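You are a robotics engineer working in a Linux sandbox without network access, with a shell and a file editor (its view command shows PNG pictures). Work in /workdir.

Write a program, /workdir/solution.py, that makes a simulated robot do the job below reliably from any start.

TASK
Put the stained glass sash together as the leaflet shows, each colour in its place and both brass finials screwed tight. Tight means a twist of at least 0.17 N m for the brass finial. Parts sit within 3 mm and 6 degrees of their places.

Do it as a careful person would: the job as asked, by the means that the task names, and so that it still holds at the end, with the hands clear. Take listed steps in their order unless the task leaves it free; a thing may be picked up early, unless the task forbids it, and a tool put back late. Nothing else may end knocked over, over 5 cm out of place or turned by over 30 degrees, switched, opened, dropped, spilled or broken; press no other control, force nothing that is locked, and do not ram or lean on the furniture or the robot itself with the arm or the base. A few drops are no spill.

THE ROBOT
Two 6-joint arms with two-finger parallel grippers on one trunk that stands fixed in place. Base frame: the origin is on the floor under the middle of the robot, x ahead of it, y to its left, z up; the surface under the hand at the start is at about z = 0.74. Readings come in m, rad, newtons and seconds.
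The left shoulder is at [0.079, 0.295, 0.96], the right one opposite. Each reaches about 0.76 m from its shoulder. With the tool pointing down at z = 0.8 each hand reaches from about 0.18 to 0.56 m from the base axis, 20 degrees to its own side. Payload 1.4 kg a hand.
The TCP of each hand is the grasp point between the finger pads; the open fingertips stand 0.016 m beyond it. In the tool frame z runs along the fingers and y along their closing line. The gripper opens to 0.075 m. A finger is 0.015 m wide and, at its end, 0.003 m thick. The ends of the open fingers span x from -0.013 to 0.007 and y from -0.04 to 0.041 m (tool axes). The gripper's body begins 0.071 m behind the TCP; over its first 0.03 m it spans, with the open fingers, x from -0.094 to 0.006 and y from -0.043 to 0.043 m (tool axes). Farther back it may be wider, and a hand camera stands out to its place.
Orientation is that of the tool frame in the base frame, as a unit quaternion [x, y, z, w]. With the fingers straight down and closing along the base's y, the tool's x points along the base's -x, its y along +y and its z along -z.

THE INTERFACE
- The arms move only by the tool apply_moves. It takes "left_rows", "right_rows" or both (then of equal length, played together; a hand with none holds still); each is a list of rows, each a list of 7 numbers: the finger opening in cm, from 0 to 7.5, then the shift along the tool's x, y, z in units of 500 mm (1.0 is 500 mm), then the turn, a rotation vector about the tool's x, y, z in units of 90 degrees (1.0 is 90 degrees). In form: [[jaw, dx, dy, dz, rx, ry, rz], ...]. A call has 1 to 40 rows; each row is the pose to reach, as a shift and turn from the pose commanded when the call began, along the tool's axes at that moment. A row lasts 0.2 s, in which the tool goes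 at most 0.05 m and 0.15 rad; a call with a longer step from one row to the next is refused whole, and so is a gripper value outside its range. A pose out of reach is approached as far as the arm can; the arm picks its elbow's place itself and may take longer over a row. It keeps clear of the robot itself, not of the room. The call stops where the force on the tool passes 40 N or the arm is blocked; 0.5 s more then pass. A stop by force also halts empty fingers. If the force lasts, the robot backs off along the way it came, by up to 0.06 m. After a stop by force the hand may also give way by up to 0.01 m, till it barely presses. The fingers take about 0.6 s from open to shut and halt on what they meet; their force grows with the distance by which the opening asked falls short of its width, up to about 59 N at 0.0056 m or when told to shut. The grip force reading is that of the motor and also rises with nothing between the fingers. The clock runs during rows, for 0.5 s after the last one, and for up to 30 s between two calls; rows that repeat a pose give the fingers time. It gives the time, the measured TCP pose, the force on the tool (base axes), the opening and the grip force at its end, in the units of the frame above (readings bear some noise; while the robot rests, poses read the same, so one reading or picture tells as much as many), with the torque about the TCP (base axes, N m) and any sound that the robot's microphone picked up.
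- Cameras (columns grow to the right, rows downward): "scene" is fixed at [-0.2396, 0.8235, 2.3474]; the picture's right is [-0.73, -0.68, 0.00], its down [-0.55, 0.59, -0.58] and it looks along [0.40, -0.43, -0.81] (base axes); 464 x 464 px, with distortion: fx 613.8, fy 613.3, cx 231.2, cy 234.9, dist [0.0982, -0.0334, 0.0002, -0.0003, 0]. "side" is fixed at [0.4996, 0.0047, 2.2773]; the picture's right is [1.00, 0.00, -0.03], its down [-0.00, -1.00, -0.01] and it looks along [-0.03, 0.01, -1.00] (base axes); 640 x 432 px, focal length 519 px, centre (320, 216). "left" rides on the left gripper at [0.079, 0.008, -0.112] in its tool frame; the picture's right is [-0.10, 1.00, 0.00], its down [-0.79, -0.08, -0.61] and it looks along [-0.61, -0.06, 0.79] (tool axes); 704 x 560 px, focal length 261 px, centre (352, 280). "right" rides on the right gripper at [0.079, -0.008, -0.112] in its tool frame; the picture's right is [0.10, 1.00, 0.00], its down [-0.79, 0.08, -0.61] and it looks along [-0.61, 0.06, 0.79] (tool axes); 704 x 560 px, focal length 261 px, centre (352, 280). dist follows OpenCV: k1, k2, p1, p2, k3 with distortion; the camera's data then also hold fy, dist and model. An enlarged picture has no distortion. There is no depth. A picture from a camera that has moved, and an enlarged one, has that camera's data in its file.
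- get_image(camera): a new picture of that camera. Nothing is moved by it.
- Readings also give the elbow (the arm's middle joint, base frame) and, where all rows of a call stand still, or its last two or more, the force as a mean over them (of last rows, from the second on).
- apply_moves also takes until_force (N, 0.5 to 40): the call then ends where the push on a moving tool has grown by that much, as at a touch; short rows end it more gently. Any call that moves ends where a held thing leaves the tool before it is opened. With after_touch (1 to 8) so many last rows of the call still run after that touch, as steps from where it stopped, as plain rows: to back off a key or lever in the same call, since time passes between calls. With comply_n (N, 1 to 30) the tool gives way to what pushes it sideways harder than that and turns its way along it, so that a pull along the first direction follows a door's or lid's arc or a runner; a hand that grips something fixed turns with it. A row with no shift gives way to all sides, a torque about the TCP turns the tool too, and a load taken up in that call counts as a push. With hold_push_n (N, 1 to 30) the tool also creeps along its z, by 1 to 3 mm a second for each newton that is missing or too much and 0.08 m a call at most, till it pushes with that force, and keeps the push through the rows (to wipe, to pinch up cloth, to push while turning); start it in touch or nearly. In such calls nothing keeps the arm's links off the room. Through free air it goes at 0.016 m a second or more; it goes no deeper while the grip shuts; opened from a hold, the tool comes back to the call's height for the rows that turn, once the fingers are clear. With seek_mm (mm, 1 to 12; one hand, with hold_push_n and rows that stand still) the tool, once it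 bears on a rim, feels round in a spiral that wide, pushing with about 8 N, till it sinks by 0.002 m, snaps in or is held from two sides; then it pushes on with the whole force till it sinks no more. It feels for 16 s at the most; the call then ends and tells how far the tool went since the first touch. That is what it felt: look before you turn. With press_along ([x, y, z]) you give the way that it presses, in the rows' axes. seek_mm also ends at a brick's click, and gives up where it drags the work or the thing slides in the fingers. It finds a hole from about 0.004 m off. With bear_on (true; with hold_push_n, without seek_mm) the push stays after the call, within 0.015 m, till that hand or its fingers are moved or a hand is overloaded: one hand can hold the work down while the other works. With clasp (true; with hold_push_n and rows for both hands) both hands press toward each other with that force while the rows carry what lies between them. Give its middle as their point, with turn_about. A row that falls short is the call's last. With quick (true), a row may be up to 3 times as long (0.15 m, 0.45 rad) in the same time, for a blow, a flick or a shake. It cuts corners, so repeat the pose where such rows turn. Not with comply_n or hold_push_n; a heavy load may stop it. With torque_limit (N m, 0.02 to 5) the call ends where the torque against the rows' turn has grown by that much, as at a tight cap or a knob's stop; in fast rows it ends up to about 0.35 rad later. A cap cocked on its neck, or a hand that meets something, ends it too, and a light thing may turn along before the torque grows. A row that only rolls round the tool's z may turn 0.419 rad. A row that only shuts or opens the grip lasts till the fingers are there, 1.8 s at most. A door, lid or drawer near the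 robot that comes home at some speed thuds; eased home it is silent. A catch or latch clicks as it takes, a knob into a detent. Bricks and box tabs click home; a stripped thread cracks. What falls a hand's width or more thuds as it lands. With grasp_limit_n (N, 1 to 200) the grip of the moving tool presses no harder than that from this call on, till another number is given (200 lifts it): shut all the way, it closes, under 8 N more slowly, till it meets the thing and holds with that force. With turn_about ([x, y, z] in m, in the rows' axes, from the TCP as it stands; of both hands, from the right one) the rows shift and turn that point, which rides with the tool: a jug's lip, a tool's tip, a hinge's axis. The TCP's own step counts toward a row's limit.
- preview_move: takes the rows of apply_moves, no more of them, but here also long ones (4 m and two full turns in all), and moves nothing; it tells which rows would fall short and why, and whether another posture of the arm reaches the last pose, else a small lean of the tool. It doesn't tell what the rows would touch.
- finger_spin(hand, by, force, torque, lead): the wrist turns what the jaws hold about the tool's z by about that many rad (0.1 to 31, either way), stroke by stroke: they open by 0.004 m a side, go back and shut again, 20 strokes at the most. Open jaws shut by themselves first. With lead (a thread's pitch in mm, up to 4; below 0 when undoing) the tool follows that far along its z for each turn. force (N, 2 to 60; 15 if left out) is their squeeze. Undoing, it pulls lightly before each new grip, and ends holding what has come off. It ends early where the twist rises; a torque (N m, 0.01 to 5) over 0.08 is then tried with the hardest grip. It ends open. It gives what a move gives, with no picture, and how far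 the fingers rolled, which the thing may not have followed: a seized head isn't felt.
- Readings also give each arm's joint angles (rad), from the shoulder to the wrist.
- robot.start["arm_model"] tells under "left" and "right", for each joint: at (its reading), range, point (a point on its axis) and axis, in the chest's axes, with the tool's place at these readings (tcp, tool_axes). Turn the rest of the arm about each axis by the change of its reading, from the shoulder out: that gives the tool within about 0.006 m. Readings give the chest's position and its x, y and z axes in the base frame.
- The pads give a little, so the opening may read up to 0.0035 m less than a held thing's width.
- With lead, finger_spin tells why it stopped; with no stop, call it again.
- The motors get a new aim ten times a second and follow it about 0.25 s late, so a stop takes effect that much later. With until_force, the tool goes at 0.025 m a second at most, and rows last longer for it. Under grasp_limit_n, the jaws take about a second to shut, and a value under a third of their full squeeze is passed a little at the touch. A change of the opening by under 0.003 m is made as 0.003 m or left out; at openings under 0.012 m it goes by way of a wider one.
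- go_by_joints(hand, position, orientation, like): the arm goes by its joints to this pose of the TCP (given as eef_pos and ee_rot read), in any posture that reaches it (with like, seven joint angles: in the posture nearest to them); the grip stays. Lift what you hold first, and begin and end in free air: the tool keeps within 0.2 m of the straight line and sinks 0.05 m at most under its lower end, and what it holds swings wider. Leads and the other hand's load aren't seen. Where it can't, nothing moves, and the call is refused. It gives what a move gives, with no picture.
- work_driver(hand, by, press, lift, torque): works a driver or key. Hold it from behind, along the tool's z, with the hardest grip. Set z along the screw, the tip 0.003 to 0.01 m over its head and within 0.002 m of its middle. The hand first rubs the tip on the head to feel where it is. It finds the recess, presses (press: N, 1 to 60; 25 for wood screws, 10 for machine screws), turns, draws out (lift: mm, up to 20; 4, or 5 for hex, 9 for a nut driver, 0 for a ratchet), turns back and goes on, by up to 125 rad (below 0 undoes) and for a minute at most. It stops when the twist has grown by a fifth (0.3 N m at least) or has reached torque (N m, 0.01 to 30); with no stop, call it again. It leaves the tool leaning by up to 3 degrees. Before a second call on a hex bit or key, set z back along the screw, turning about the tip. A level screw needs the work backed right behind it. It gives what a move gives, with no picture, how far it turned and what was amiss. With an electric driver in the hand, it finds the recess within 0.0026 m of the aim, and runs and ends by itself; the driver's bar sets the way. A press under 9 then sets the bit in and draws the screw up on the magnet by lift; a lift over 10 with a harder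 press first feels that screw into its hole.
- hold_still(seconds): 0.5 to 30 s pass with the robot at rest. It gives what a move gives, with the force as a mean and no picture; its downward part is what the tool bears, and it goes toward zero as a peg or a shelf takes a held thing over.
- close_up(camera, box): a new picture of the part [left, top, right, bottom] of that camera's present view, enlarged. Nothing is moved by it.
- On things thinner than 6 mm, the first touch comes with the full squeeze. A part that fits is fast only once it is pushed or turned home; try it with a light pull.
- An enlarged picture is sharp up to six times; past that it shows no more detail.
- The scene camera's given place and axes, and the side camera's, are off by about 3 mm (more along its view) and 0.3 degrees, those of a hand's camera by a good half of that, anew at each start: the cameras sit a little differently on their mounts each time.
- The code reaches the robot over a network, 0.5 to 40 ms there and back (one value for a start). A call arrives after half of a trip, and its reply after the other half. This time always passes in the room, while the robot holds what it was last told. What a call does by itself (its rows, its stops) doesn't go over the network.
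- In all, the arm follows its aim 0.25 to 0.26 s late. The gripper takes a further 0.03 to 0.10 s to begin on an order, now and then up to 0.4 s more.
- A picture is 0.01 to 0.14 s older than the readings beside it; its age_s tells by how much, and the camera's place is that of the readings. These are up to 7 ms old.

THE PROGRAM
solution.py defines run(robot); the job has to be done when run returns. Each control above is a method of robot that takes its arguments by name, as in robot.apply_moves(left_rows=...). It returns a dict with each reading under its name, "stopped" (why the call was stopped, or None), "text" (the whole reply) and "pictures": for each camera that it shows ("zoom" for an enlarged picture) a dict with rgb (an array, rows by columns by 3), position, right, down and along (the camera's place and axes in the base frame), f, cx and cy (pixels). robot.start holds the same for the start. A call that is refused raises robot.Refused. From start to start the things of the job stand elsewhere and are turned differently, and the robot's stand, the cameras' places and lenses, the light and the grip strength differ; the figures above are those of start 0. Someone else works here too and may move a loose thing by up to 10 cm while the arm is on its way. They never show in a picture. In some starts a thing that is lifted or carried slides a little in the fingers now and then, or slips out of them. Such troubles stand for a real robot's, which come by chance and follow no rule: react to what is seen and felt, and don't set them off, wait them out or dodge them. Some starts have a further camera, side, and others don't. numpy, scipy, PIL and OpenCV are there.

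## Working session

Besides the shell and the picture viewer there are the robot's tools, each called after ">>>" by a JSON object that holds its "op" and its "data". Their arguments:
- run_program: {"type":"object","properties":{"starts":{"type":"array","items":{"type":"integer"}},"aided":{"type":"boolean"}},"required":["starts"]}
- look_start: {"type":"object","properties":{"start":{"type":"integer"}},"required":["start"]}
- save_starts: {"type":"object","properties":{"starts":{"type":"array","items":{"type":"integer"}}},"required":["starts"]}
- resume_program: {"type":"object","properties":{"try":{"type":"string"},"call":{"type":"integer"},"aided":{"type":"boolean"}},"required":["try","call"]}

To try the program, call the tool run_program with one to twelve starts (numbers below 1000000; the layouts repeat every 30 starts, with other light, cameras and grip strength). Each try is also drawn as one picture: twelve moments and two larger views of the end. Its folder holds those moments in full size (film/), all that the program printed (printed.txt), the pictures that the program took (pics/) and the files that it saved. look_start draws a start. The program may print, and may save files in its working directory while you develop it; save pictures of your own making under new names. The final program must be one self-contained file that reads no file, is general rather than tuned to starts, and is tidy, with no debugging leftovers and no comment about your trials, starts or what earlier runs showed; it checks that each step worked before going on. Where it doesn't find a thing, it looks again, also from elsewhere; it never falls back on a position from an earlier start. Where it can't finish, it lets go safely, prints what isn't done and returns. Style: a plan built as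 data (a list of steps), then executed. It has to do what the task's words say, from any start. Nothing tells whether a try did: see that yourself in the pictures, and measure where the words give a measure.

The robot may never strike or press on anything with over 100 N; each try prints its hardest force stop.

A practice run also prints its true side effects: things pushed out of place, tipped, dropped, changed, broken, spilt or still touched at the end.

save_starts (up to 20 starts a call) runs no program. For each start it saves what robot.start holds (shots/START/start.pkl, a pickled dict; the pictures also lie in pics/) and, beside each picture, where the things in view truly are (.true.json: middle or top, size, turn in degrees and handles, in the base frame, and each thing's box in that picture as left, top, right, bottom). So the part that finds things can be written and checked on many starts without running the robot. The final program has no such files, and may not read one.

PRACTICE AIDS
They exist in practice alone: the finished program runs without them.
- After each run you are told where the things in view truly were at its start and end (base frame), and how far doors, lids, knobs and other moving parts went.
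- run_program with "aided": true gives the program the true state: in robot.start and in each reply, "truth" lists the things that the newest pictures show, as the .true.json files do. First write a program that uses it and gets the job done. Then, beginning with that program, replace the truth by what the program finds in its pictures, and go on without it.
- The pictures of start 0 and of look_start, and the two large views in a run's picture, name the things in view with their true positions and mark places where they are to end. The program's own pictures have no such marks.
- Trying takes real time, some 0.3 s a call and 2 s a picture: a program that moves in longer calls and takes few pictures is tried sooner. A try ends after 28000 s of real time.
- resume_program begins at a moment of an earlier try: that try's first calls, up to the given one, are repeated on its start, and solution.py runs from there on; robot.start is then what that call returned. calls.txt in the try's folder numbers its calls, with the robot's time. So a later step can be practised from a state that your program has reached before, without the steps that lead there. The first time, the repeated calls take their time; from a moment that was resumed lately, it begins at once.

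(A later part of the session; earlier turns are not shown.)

```bash
cd /workdir; sed -n '/TASK 1 /,$p' runs/033_start249/log.txt | grep -v "settle\|^  \|^Trace\|^$" | cut -c1-200 | head -110
```

```text
[32 60s w259] TASK 1 bring the frame and the parts in reach
[32 60s w313] site (37,-1,-260) bad 1.01 6s croR croR~ heaR finL~ racL fraL
[32 60s w334] site (35,-4,-260) bad 0 4s croR croR~ heaL finL~ racR racL fraL
[32 60s w334] CARRY cross bar to (44,-30,2)
[32 60s w334] take cross bar right hand grasp [ 20.   0.  24.   0. 180.   0.]  at [26.4 -6.2 74.7]
[34 81s w346]   look r cross bar 0.57 d[ 0.3 -0.2  0.   0.   0.   0.1]
[36 82s w349]   look r cross bar 0.59 d[-0.   0.2 -0.   0.   0.  -0. ]
[38 84s w350]   width 18.9 force 53
[41 88s w356]   look r cross bar 0.63 d[-0.1 -0.1  0.2  0.1  0.1  0.4]
[47 94s w363]   look r cross bar 0.68 d[-0.2  0.1 -0.   0.   0.  -0. ]
[47 94s w363]   down at (44,-30,2)
[47 94s w363] CARRY cross bar to (42,-38,-23)
[47 94s w364] take cross bar right hand grasp [-11.   4.  19.  23. 128. -11.] rough at [62.   4.5 74.7]
[49 98s w369]   look r cross bar 0.67 d[ 0.2  0.2 -0.  -0.   0.   0.4]
[51 100s w372]   look r cross bar 0.65 d[-0.2 -0.  -0.  -0.   0.  -0. ]
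[57 106s w376]   width 19.2 force 53
[65 118s w396]   look r cross bar 0.56 d[ 0.2  0.   0.  -0.   0.  -0.3]
[65 118s w396]   down at (42,-38,-44)
[65 118s w411] site (35,-4,-260) bad 0 3s heaL finL~ racR racL fraL
[65 118s w411] CARRY head rail to (50,6,-45)
[65 118s w411] take head rail left hand grasp [-88.   0.  22.   0. 180.   0.]  at [43.2  2.3 75. ]
[67 127s w421]   look l head rail 0.67 d[ 0.1 -1.  -0.  -0.   0.   0.3]
[69 129s w424]   look l head rail 0.67 d[-0.  -0.2 -0.  -0.   0.  -0. ]
[72 132s w427]   width 29.4 force 53
[74 136s w432]    ! apply_moves stopped in row 7 (left hand): the held thing left the tool; the commanded pose is now the measured one
[74 136s w432] ### Couldn't bring the frame and the parts in reach yet: the left hand was stopped: stopped in row 7 (left hand): the held thing left the tool; the commanded pose is now the measured on
[74 136s w432]     at prepare > carry > travel > follow > send
[80 142s w447]   LOST lr head rail 0.00/0.00/0.00/0.04 d[0. 0. 0. 0. 0. 0.]
[82 149s w452]  overview left hand 0.60 ['head rail']
[83 149s w457]   prove head rail False [47.  4.] 14 8 20 7 9 19
[84 149s w461]   prove head rail False [49. -0.] 7 15 12 14 16 10
[85 149s w464]   prove head rail False [45. 13.] 7 4 10 10 11 9
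[86 149s w470]   prove head rail False [50. -4.] 7 15 16 16 14 7
[87 149s w473]   prove head rail True [47.  4.] 48 [467.46  44.89 755.  ] [-0.  1. -0.]
[87 149s w482] site (35,-4,-260) bad 3 4s finL~ racL fraL
[87 149s w493] site (35,-1,90) bad 3 4s finL~ racL fraL
[87 149s w504] site (34,1,90) bad 3 4s finL~ racL fraL
[87 149s w519] site (36,4,90) bad 3 4s finL~ racL fraL
[87 149s w523] site (33,-4,90) bad 3 4s finL~ racL fraL
[87 149s w529] site (34,-3,-260) bad 3 4s finL~ racL fraL
[87 149s w533] site (34,-5,-260) bad 3 3s finL~ racL fraL
[87 149s w538] site (34,-0,-260) bad 3 4s finL~ racL fraL
[87 149s w538] CARRY finial to (26,1,-82)
[88 190s w558] take finial left hand grasp [-12.   2.   7.  25.  81.   4.] rough at [40.6 59.6 75.2]
[90 194s w564]   look l finial 0.53/0.53/0.55/0.53/0.15/0.23/0.10 d[ 0.  -0.4  0.1  0.3  0.  -0. ]
[92 197s w570]   look l finial 0.58/0.58/0.58/0.57/0.13/0.26/0.12 d[ 0.   0.7 -0.4  0.   0.  -0. ]
[94 200s w573]   width 26.9 force 53
[102 214s w593]   look l finial 0.12/0.46/0.13/0.45/0.09/0.20/0.07 d[  0.   -4.9  -1.1 -18.8   0.   -0. ]
[102 214s w593]   down at (26,1,-82)
[102 214s w598] site (35,-4,-260) bad 3 4s racL fraL
[102 214s w609] site (35,-1,90) bad 3 4s finL racL fraL
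[102 214s w619] site (36,1,90) bad 3 4s finL racL fraL
[102 214s w623] site (36,4,90) bad 3 4s finL racL fraL
[102 214s w628] site (33,-4,90) bad 3 4s finR racL fraL
[102 214s w639] site (34,-3,-260) bad 3 4s finL racL fraL
[102 214s w648] site (33,1,90) bad 3 4s finR racL fraL
[102 214s w656] site (34,-5,-260) bad 3 4s finR racL fraL
[102 214s w656] CARRY rack to (50,39,77)
[102 214s w656] take rack left hand grasp [ 21.   0.  27.   0. 180.   0.]  at [50.  39.5 75. ]
[104 250s w684]   look l rack 0.61 d[-1.   0.4 -0.  -0.   0.   0.1]
[106 252s w687]   look l rack 0.61 d[-0.5 -0.2  0.  -0.  -0.  -0. ]
[108 255s w689]   width 19.9 force 10
[116 265s w703]   look l rack 0.59 d[1.  0.7 0.  0.  0.  0.3]
[116 265s w703]   down at (50,40,77)
[116 265s w703] CARRY frame to (35,-4,-260)
[116 265s w703] take frame left hand grasp [134.   0. 140. 116. 116. -21.]  at [56.1 25.3 83.8]
[118 269s w708]   look l frame 0.68 d[-2.8 -2.1 -0.  -0.   0.  -0.1]
[120 271s w711]   look l frame 0.61 d[-0.4 -0.  -0.  -0.   0.  -0. ]
[123 274s w714]   width 26.9 force 53
[132 300s w750]   look l frame 0.70 d[-0.7  1.3  0.  -0.  -0.  -0.4]
[132 300s w750]   down at (35,-4,-260)
[132 300s w750] TASK 2 set in the upright at -43.7 mm
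[132 300s w750] take upright left hand grasp [   0.    0.  115. -178.    0.   23.]  at [41.3 51.7 82.8]
[134 306s w757]   look l upright 0.67 d[-0.1 -0.  -0.1 -0.1  0.  -0. ]
[136 308s w759]   look l upright 0.59 d[-0.2 -0.1 -0.1 -0.   0.  -0. ]
[139 311s w762]   width 23.4 force 53
[144 325s w784]   look lr upright 0.57 d[-0.2 -0.2 -2.  -0.1  0.   0.2]; frame 0.57 d[ 0.1  0.1 -0.   0.   0.  -0. ]
[150 329s w793]   look lr upright 0.48/0.48 d[-0.2  0.   0.3  0.   0.4 -0. ]; frame 0.61/0.62 d[ 0.3  0.  -0.   0.   0.   0.1]
[162 340s w813]   look lr upright 0.52/0.52/0.52/0.52/0.49/0.49/0.48/0.48/0.48/0.48/0.48 d[ 0.3  0.   0.2 -0.  -0.1 -0.2]; frame 0.36/0.42/0.37/0.45/0.43/0.45/0.45/0.45/0.43/0.43/0.43 d[ 0.8  0.  -0. 
[162 340s w813]   enter True (0.4 -0.2 22.0) (1.1 0.1 21.2) (2.2 -0.3 17.5) (1.3 2.2 19.0) (-0.6 1.7 17.7) (1.0 -0.7 15.9) (-0.1 1.9 14.9) (1.4 -0.6 11.9) (0.4 1.9 10.7) (1.1 0.5 6.9) [ 0.   0.  -0.2]
[163 345s w820]   lower True G(-0.2 -0.6 0.4) [-0.1  0.1  0.2]
[168 350s w829]   look lr upright 0.58 d[ 0.3 -0.4 -0.  -0.1  0.   0.3]
[168 350s w829] TASK 3 set in the upright at 43.7 mm
[168 350s w829] take upright left hand grasp [   0.    0.  115. -176.    0.   39.]  at [34.3 52.  82.8]
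[171 362s w840]   look l upright 0.56 d[-0.1 -0.  -0.1 -0.  -0.  -0. ]
[173 364s w842]   look l upright 0.56 d[-0.1 -0.1 -0.1 -0.1 -0.  -0.1]
[175 366s w844]   width 23.1 force 53
[179 375s w863]   look lr upright 0.61 d[-0.3  0.3  0.3  0.2 -0.  -0. ]; frame 0.56 d[ 0.2 -0.3 -0.   0.  -0.  -0.1]
[184 380s w872]   look lr upright 0.59 d[ 0.6 -0.   0.2 -0.  -0.2 -0.1]; frame 0.55 d[-0.2  0.3 -0.   0.   0.   0. ]
[193 386s w884]   look lr upright 0.71 d[-0.3 -0.  -0.2 -0.   0.2 -0. ]; frame 0.52 d[-0.1 -0.1 -0.   0.   0.   0.1]
[193 386s w884]   enter True (-1.1 1.0 21.0) (0.9 -1.7 20.7) (0.3 0.4 19.4) (0.3 0.4 19.4) (-0.3 0.2 16.6) (1.0 -0.4 13.5) (-0.5 0.8 9.9) (0.5 -0.8 6.2) [0.1 0.3 0.2]
[194 387s w885]   lower True G(0.5 0.6 0.0) [ 0.1 -0.1 -0.1]
[199 392s w896]   look lr upright 0.63 d[ 0.4 -0.3 -0.1 -0.  -0.1 -0.2]
[199 392s w896] TASK 4 set in the blue pane at 87.4 mm
[199 392s w896] take blue pane left hand grasp [ -4.   0.  70.   0. 160.   0.]  at [44.  41.  77.8]
[201 399s w903]   look l blue pane 0.62 d[ 0.1  0.2 -0.   0.3  0.   0.1]
[203 400s w906]   look l blue pane 0.64 d[-0.   0.2 -0.   0.2  0.   0. ]
[205 402s w909]   width 3.2 force 53
[210 415s w933]   look lr blue pane 0.69 d[ 0.6  0.4 -0.3  0.4  0.   0.1]; frame 0.67 d[-0.4 -0.2  0.   0.  -0.  -0. ]
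[216 420s w943]   look lr blue pane 0.65 d[ 0.4 -0.2 -0.3 -0.2 -0.1 -0.1]; frame 0.61 d[-0.3 -0.  -0.1  0.   0.   0. ]
[222 427s w954]   enter False (0.4 -0.4 141.5) (0.1 0.8 140.3) (0.5 0.3 140.1) (0.5 0.3 140.1) (0.8 -0.3 136.6) (0.2 0.7 136.4) (0.6 -0.3 136.5) [-0.1  0.1 -0.1]
[225 428s w959]   look lr blue pane 0.62 d[ 0. -0. -0. -0.  0.  0.]; frame 0.64 d[-0.1 -0.  -0.  -0.  -0.  -0. ]
[236 436s w974]   look lr blue pane 0.65 d[-0.1  0.1  0.2  0.1  0.1  0. ]; frame 0.64 d[-0.   0.1  0.  -0.   0.   0. ]
[236 436s w974]   enter True (-0.8 0.1 139.7) (-0.0 -0.9 139.5) (-0.5 0.5 140.6) (0.5 -1.0 140.3) (-0.7 0.2 138.7) (0.9 -0.7 135.4) (0.3 0.9 132.9) (0.5 -0.9 129.9) (-1.1 0.5 126.5) [ 0.1 -0.1  0.2]
[239 443s w985]   lower True G(-0.2 0.2 85.5) G(-0.2 0.5 45.1) G(0.2 0.1 36.1) [ 0.3 -0.2  0. ]
[245 451s w997]   look lr blue pane 0.73 d[-0.   0.2  0.2  1.1  0.1 -0.2]
[245 451s w997] TASK 5 set in the red pane at 0 mm
[245 451s w1003] site (35,-4,-260) bad 3 2s finL
[245 451s w1007] site (35,-4,-260) bad 3 2s fraR
[245 451s w1012] site (35,-1,90) bad 3 3s finL fraR
```

View /workdir/runs/033_start249/film.png

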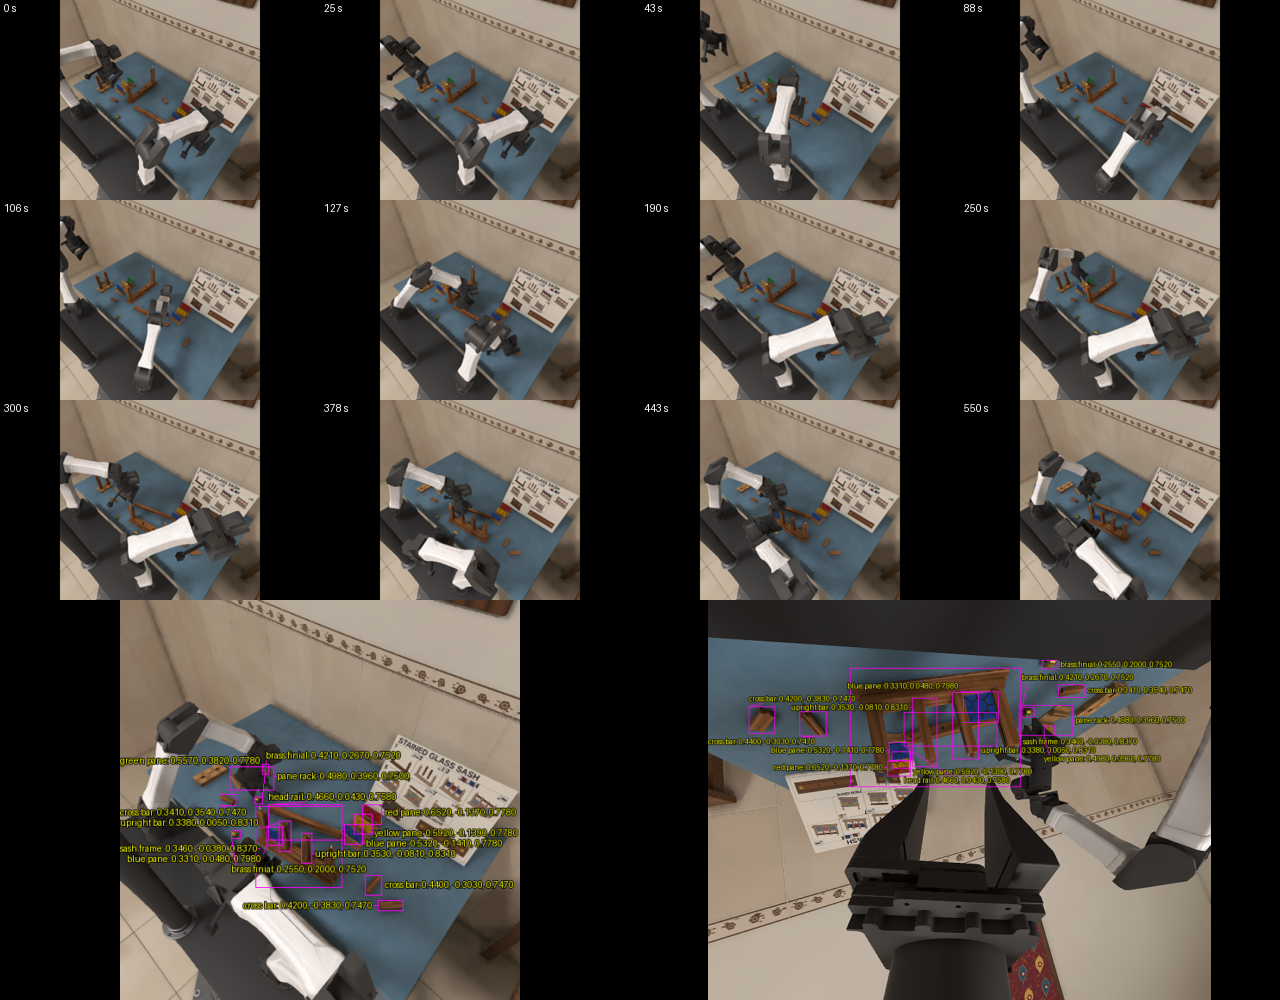

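```bash
cd /workdir && for r in 023 025 030 032 033; do echo "run $r: $(ls -d runs/${r}_start* | wc -l) starts"; grep -H "###.*left the tool" runs/${r}_start*/log.txt | sed 's/: the commanded.*//; s/yet: the/|/; s/was stopped: stopped in//; s/log.txt//' | cut -c6-150; done; grep -h "###" runs/033_start253/log.txt | cut -c1-200; sed -n '/TASK 9 /,$p' runs/033_start135/log.txt | grep -v "settle\|^  \|^Trace\|^$" | cut -c1-200 | head -30;  grep "site\|CARRY\|###" runs/033_start135/log.txt | head -30 | cut -c1-200
```

```text
run 023: 12 starts
023_start110/:[429 668s w1198] ### Couldn't set in the cross bar at 0 mm | right hand  row 13 (right hand): the held thing left the tool; the com
023_start99/:[661 1002s w1723] ### Couldn't set in the head rail at 0 mm | right hand  row 10 (right hand): the held thing left the tool; the com
run 025: 12 starts
025_start120/:[66 141s w452] ### Couldn't bring the frame and the parts in reach | left hand  row 4 (left hand): the held thing left the tool; th
025_start128/:[76 149s w484] ### Couldn't bring the frame and the parts in reach | right hand  row 5 (right hand): the held thing left the tool; 
025_start143/:[105 202s w668] ### Couldn't bring the frame and the parts in reach | right hand  row 4 (right hand): the held thing left the tool;
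025_start143/:[587 1057s w2245] ### Couldn't set in the yellow pane at -87.4 mm | right hand  row 10 (right hand): the held thing left the tool; 
run 030: 12 starts
030_start194/:[76 151s w506] ### Couldn't bring the frame and the parts in reach | left hand  row 12 (left hand): the held thing left the tool; t
030_start194/:[78 153s w507] ### Couldn't bring the frame and the parts in reach | left hand  row 1 (left hand): the held thing left the tool; th
run 032: 12 starts
032_start205/:[512 951s w2119] ### Couldn't set in the yellow pane at 87.4 mm | left hand  row 4 (left hand): the held thing left the tool; the c
run 033: 12 starts
033_start249/:[74 136s w432] ### Couldn't bring the frame and the parts in reach | left hand  row 7 (left hand): the held thing left the tool; th
[39 90s w384] ### Couldn't bring the frame and the parts in reach yet: the cross bar isn't where it was.
[584 915s w1933] ### Couldn't set in the head rail at 0 mm yet: the head rail isn't where it was.
[424 757s w1693] TASK 9 set in the cross bar at 87.4 mm
[424 757s w1693] site (37,-8,89) bad 1 0s 
[424 757s w1696] site (36,-8,90) bad 1 1s fraL
[424 757s w1698] site (37,-3,90) bad 1 1s fraL
[424 757s w1699] site (37,-5,90) bad 1 1s fraL
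[424 757s w1700] site (37,-4,80) bad 1 1s fraL
[424 757s w1701] site (35,-0,-260) bad 1 1s fraR
[424 757s w1703] site (34,-3,90) bad 1 1s fraL
[424 757s w1704] site (37,-1,80) bad 1 1s fraL
[424 757s w1704] site (37,-8,89) bad 1 0s 
[424 757s w1705] site (37,-8,89) bad 1 0s 
[424 757s w1706] site (37,-3,90) bad 1 1s fraL
[424 757s w1707] site (37,-5,90) bad 1 1s fraL
[424 757s w1710] site (37,-4,80) bad 1 1s fraL
[424 757s w1711] site (35,-0,-260) bad 1 1s fraR
[424 757s w1712] site (34,-3,90) bad 1 1s fraL
[424 757s w1714] site (37,-1,80) bad 1 1s fraL
[424 757s w1715] site (37,-8,89) bad 1 1s 
[424 757s w1716] site (37,-8,89) bad 1 0s 
[424 757s w1718] site (37,-3,90) bad 1 1s fraL
[424 757s w1719] site (37,-5,90) bad 1 1s fraL
[424 757s w1723] site (37,-4,80) bad 1 1s fraL
[424 757s w1725] site (35,-0,-260) bad 1 1s fraR
[424 757s w1727] site (34,-3,90) bad 1 1s fraL
[424 757s w1728] site (37,-1,80) bad 1 1s fraL
[424 757s w1728] site (37,-8,89) bad 1 0s 
[424 757s w1729] site (37,-8,89) bad 1 0s 
[424 757s w1731] site (37,-3,90) bad 1 1s fraL
[424 757s w1736] site (37,-5,90) bad 1 1s fraL
[424 757s w1740] site (37,-4,80) bad 1 1s fraL
[41 86s w436] site (36,-8,90) bad 1 5s croR heaL finR racR racL fraR!
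[41 86s w447] site (36,-10,90) bad 1 4s croR heaR racR racL fraR!
[41 86s w454] site (36,-5,90) bad 1 4s croR heaR finL~ racR racL fraR!
[41 86s w464] site (37,-4,80) bad 1 5s croR croL heaR finR racR racL fraR!
[41 86s w476] site (38,-1,80) bad 1 5s croR heaR racR racL fraL fraL
[41 86s w485] site (33,-8,90) bad 1 4s croR heaL finR racR racL fraR!
[41 86s w500] site (35,-0,90) bad 1 5s croL heaR racR racL fraL fraL
[41 86s w515] site (36,-3,90) bad 1 5s croR croL heaR finR racR racL fraR!
[41 86s w515] CARRY cross bar to (40,-44,-267)
[59 138s w553] CARRY head rail to (36,38,-111)
[76 168s w592] CARRY finial to (36,-29,-96)
[78 172s w598] ### Couldn't bring the frame and the parts in reach yet: the finial isn't where it was.
[86 191s w648] site (36,-8,90) bad 1 4s finR racR racL fraR!
[86 191s w655] site (37,-8,90) bad 1 4s finR racR racL fraR!
[86 191s w662] site (37,-5,90) bad 1 4s finR racR racL fraR!
[86 191s w666] site (38,-4,80) bad 1 4s finR racR racL fraR!
[86 191s w671] site (39,-3,90) bad 1 4s croL finR racR racL fraL
[86 191s w679] site (37,-1,80) bad 1 4s croL finR racR racL fraR!
[86 191s w687] site (37,-4,-260) bad 1 4s finR racR racL fraL
[86 191s w694] site (34,-8,90) bad 1 4s finR racR racL fraR!
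[86 191s w694] CARRY finial to (32,-55,-116)
[103 246s w746] CARRY rack to (52,-29,68)
[117 267s w772] CARRY rack to (50,22,81)
[131 287s w795] CARRY frame to (36,-8,90)
[424 757s w1693] site (37,-8,89) bad 1 0s 
[424 757s w1696] site (36,-8,90) bad 1 1s fraL
[424 757s w1698] site (37,-3,90) bad 1 1s fraL
[424 757s w1699] site (37,-5,90) bad 1 1s fraL
[424 757s w1700] site (37,-4,80) bad 1 1s fraL
[424 757s w1701] site (35,-0,-260) bad 1 1s fraR
```

```bash
cd /workdir && cat scratch/r1.py; sed -n 60,156p src/a_geometry.py; ls runs/033_start135/*.pkl
```

```text
# r1.py run/state_pkl [ntasks] : replay in the mock from a logged state
exec(open('/workdir/scratch/lib2.py').read()); os.makedirs('/tmp/mock',exist_ok=True); os.chdir('/tmp/mock')
for f in ['/workdir/dev/mock.py','/workdir/dev/trace.py','/workdir/dev/full.py']: exec(compile(open(f).read(),f,'exec'))
def dump(*a): pass
STIFFNESS=STIFFNESS*1e3
@wrap(Worker,'take')
def _(old,s,way): m.width_of=lambda h: float(way.grasp.widths); old(s,way)
@wrap(Worker,'screw')
def _(old,s,step,f): f.local=seat_of(step,-THREAD*MM); old(s,step,f)
@wrap(Worker,'twist')
def _(old,s,arm,*a): m.width_of=lambda h:.024; old(s,arm,*a); return True
def resume(name):
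    global m
    m=Mock(int(name.split('start')[1].split('/')[0])%30); ROBOT[0]=Counted(m); W=BUILDER[0]=load('/workdir/runs/'+name); NOTES.clear()
    for a in W.arms: m.q[a.hand]=a.q; m.w[a.hand]=a.width; a.aim=a.q; a.lags*=1e-3
    return W
if __name__=='__main__' and len(sys.argv)>1 and sys.argv[1].endswith('pkl'):
    W=resume(sys.argv[1])
    for k in range(int(sys.argv[2]) if len(sys.argv)>2 else 1):
        if W.done<len(PLAN): log('TASK',W.done,PLAN[W.done].words); W.achieve(PLAN[W.done]); W.done+=1
    out = np.zeros_like(T)
    out[..., :3, :3] = np.swapaxes(T[..., :3, :3], -1, -2)
    out[..., :3, 3] = -np.einsum("...ji,...j->...i", T[..., :3, :3], T[..., :3, 3])
    out[..., 3, 3] = 1
    return out


def apply(T, points):
    """Points (n x 3) carried by a pose, or by each of many poses."""
    return np.asarray(points, float) @ np.swapaxes(T[..., :3, :3], -1, -2) + T[..., None, :3, 3]


def as_pose(twist):
    return pose(twist[:3], Rotation.from_rotvec(twist[3:]))


def as_twist(T):
    return np.r_[T[:3, 3], Rotation.from_matrix(T[:3, :3]).as_rotvec()]


def adjoint(T):
    """Carries a twist from the axes of T to the outer axes."""
    R = T[:3, :3]
    return np.block([[R, skew(T[:3, 3]) @ R], [np.zeros((3, 3)), R]])


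def between(A, B, count):
    """Poses on the straight way from A (left out) to B."""
    step = as_twist(inverse(A) @ B)
    return np.array([A @ as_pose(step * (k + 1) / count) for k in range(count)])


def grid(*axes):
    return np.array(list(itertools.product(*axes)), float)


# ---------------------------------------------------------------------------------------------------------------------
# Kinematics of the arms, for one set of joint angles or for many at once.

SIDE = {"left": 1.0, "right": -1.0}
JOINT_LOW = np.array([-2.583, -1.536, 0.3, -1.536, 0.035, -2.059])
JOINT_HIGH = np.array([3.019, 2.059, 3.054, 1.536, 3.107, 2.059])
JOINT_ZERO = np.array([0, 0, 0, 0, np.pi / 2, 0])
LINKS = np.array([[0.02, 0, 0], [0, 0, 0.264], [-0.06, 0, 0.245], [0, 0, 0.074], [0, 0, 0], [0.044, 0, 0.1663]])
ARM_MASSES = [(1, LINKS[1] / 2, 1.2), (2, LINKS[2] / 2, 1.0), (3, LINKS[3] / 2, 0.85), (5, [0, 0, 0.066], 0.6)]


def arm_base(hand):
    return np.array([0.06, 0.3 * SIDE[hand], 0.96])


def joint_axes(hand):
    return np.array([-SIDE[hand] * Z, Y, Y, Y, -SIDE[hand] * X, -SIDE[hand] * Z])


def chain(hand, q):
    """The poses of the six links, each at its joint, and last that of the tool."""
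    T, poses = shift(arm_base(hand)), []
    for j, axis in enumerate(joint_axes(hand)):
        poses.append(T @ turn(axis, q[..., j] - JOINT_ZERO[j]))
        T = poses[-1] @ shift(LINKS[j])
    return np.stack(poses + [T], axis=-3)


def joint_twists(hand, links):
    """The twist that a turn of each joint gives the tool (6 x 6, in base axes about the base's origin)."""
    axes = np.einsum("...jab,jb->...ja", links[..., :6, :3, :3], joint_axes(hand))
    return np.swapaxes(np.concatenate([np.cross(links[..., :6, :3, 3], axes), axes], axis=-1), -1, -2)


def joints_for(hand, T):
    """The joint angles, elbow up, that put the tool at T; NaN where T is too far away."""
    side, R = SIDE[hand], T[..., :3, :3]
    wrist = T[..., :3, 3] - R @ LINKS[5] - arm_base(hand)
    heading = np.arctan2(wrist[..., 1], wrist[..., 0])
    R = turn(Z, -heading)[..., :3, :3] @ R
    pitch = np.arctan2(R[..., 0, 2], R[..., 2, 2]) % (2 * np.pi)
    lean = np.arcsin(np.clip(R[..., 1, 2], -1, 1))
    roll = np.arctan2(R[..., 1, 0], R[..., 1, 1])
    out = np.hypot(wrist[..., 0], wrist[..., 1]) - LINKS[0, 0] - LINKS[3, 2] * np.sin(pitch)
    up = wrist[..., 2] - LINKS[3, 2] * np.cos(pitch)
    upper, fore = np.linalg.norm(LINKS[1:3], axis=1)
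    cos = (out ** 2 + up ** 2 - upper ** 2 - fore ** 2) / (2 * upper * fore)
    bend = np.arccos(np.where(np.abs(cos) <= 1, cos, np.nan))
    shoulder = np.arctan2(out, up) - np.arctan2(fore * np.sin(bend), upper + fore * cos)
    elbow = bend + np.arctan2(-LINKS[2, 0], LINKS[2, 2])
    return np.stack([-side * heading, shoulder, elbow, pitch - shoulder - elbow, np.pi / 2 + side * lean, -side * roll], -1)


def gravity_load(hand, links, masses):
    """The torque at each joint from masses, each given as link, centre and kg."""
    axes = np.einsum("...jab,jb->...ja", links[..., :6, :2, :3], joint_axes(hand))
    load = np.zeros(axes.shape[:-1])
    for k, centre, mass in masses:
        lever = apply(links[..., k, :, :], [centre]) - links[..., :6, :3, 3]
        load += (np.arange(6) <= k) * 9.81 * mass * (axes[..., 1] * lever[..., 0] - axes[..., 0] * lever[..., 1])
    return load
runs/033_start135/fail_0078.pkl
runs/033_start135/fail_0424.pkl
runs/033_start135/loc_0078.pkl
runs/033_start135/loc_0081.pkl
runs/033_start135/state_0000.pkl
runs/033_start135/state_0041.pkl
runs/033_start135/state_0151.pkl
runs/033_start135/state_0191.pkl
runs/033_start135/state_0226.pkl
runs/033_start135/state_0269.pkl
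runs/033_start135/state_0307.pkl
runs/033_start135/state_0348.pkl
runs/033_start135/state_0390.pkl
runs/033_start135/state_0424.pkl
```

```bash
cd /workdir; ls; wc -l src/*.py
```

```text
__pycache__
bak_src_0345
bak_src_0630
bak_src_0830
bak_src_0930
dev
pics
runs
scratch
shots
solution.py
src
start0
   156 src/a_geometry.py
   174 src/b_shapes.py
   243 src/c_model.py
   224 src/d_arm.py
   189 src/e_scene.py
   164 src/f_search.py
    79 src/g_grasps.py
   175 src/h_hands.py
   453 src/i_plan.py
   117 src/j_survey.py
   277 src/k_work.py
   185 src/l_main.py
  2436 total
```

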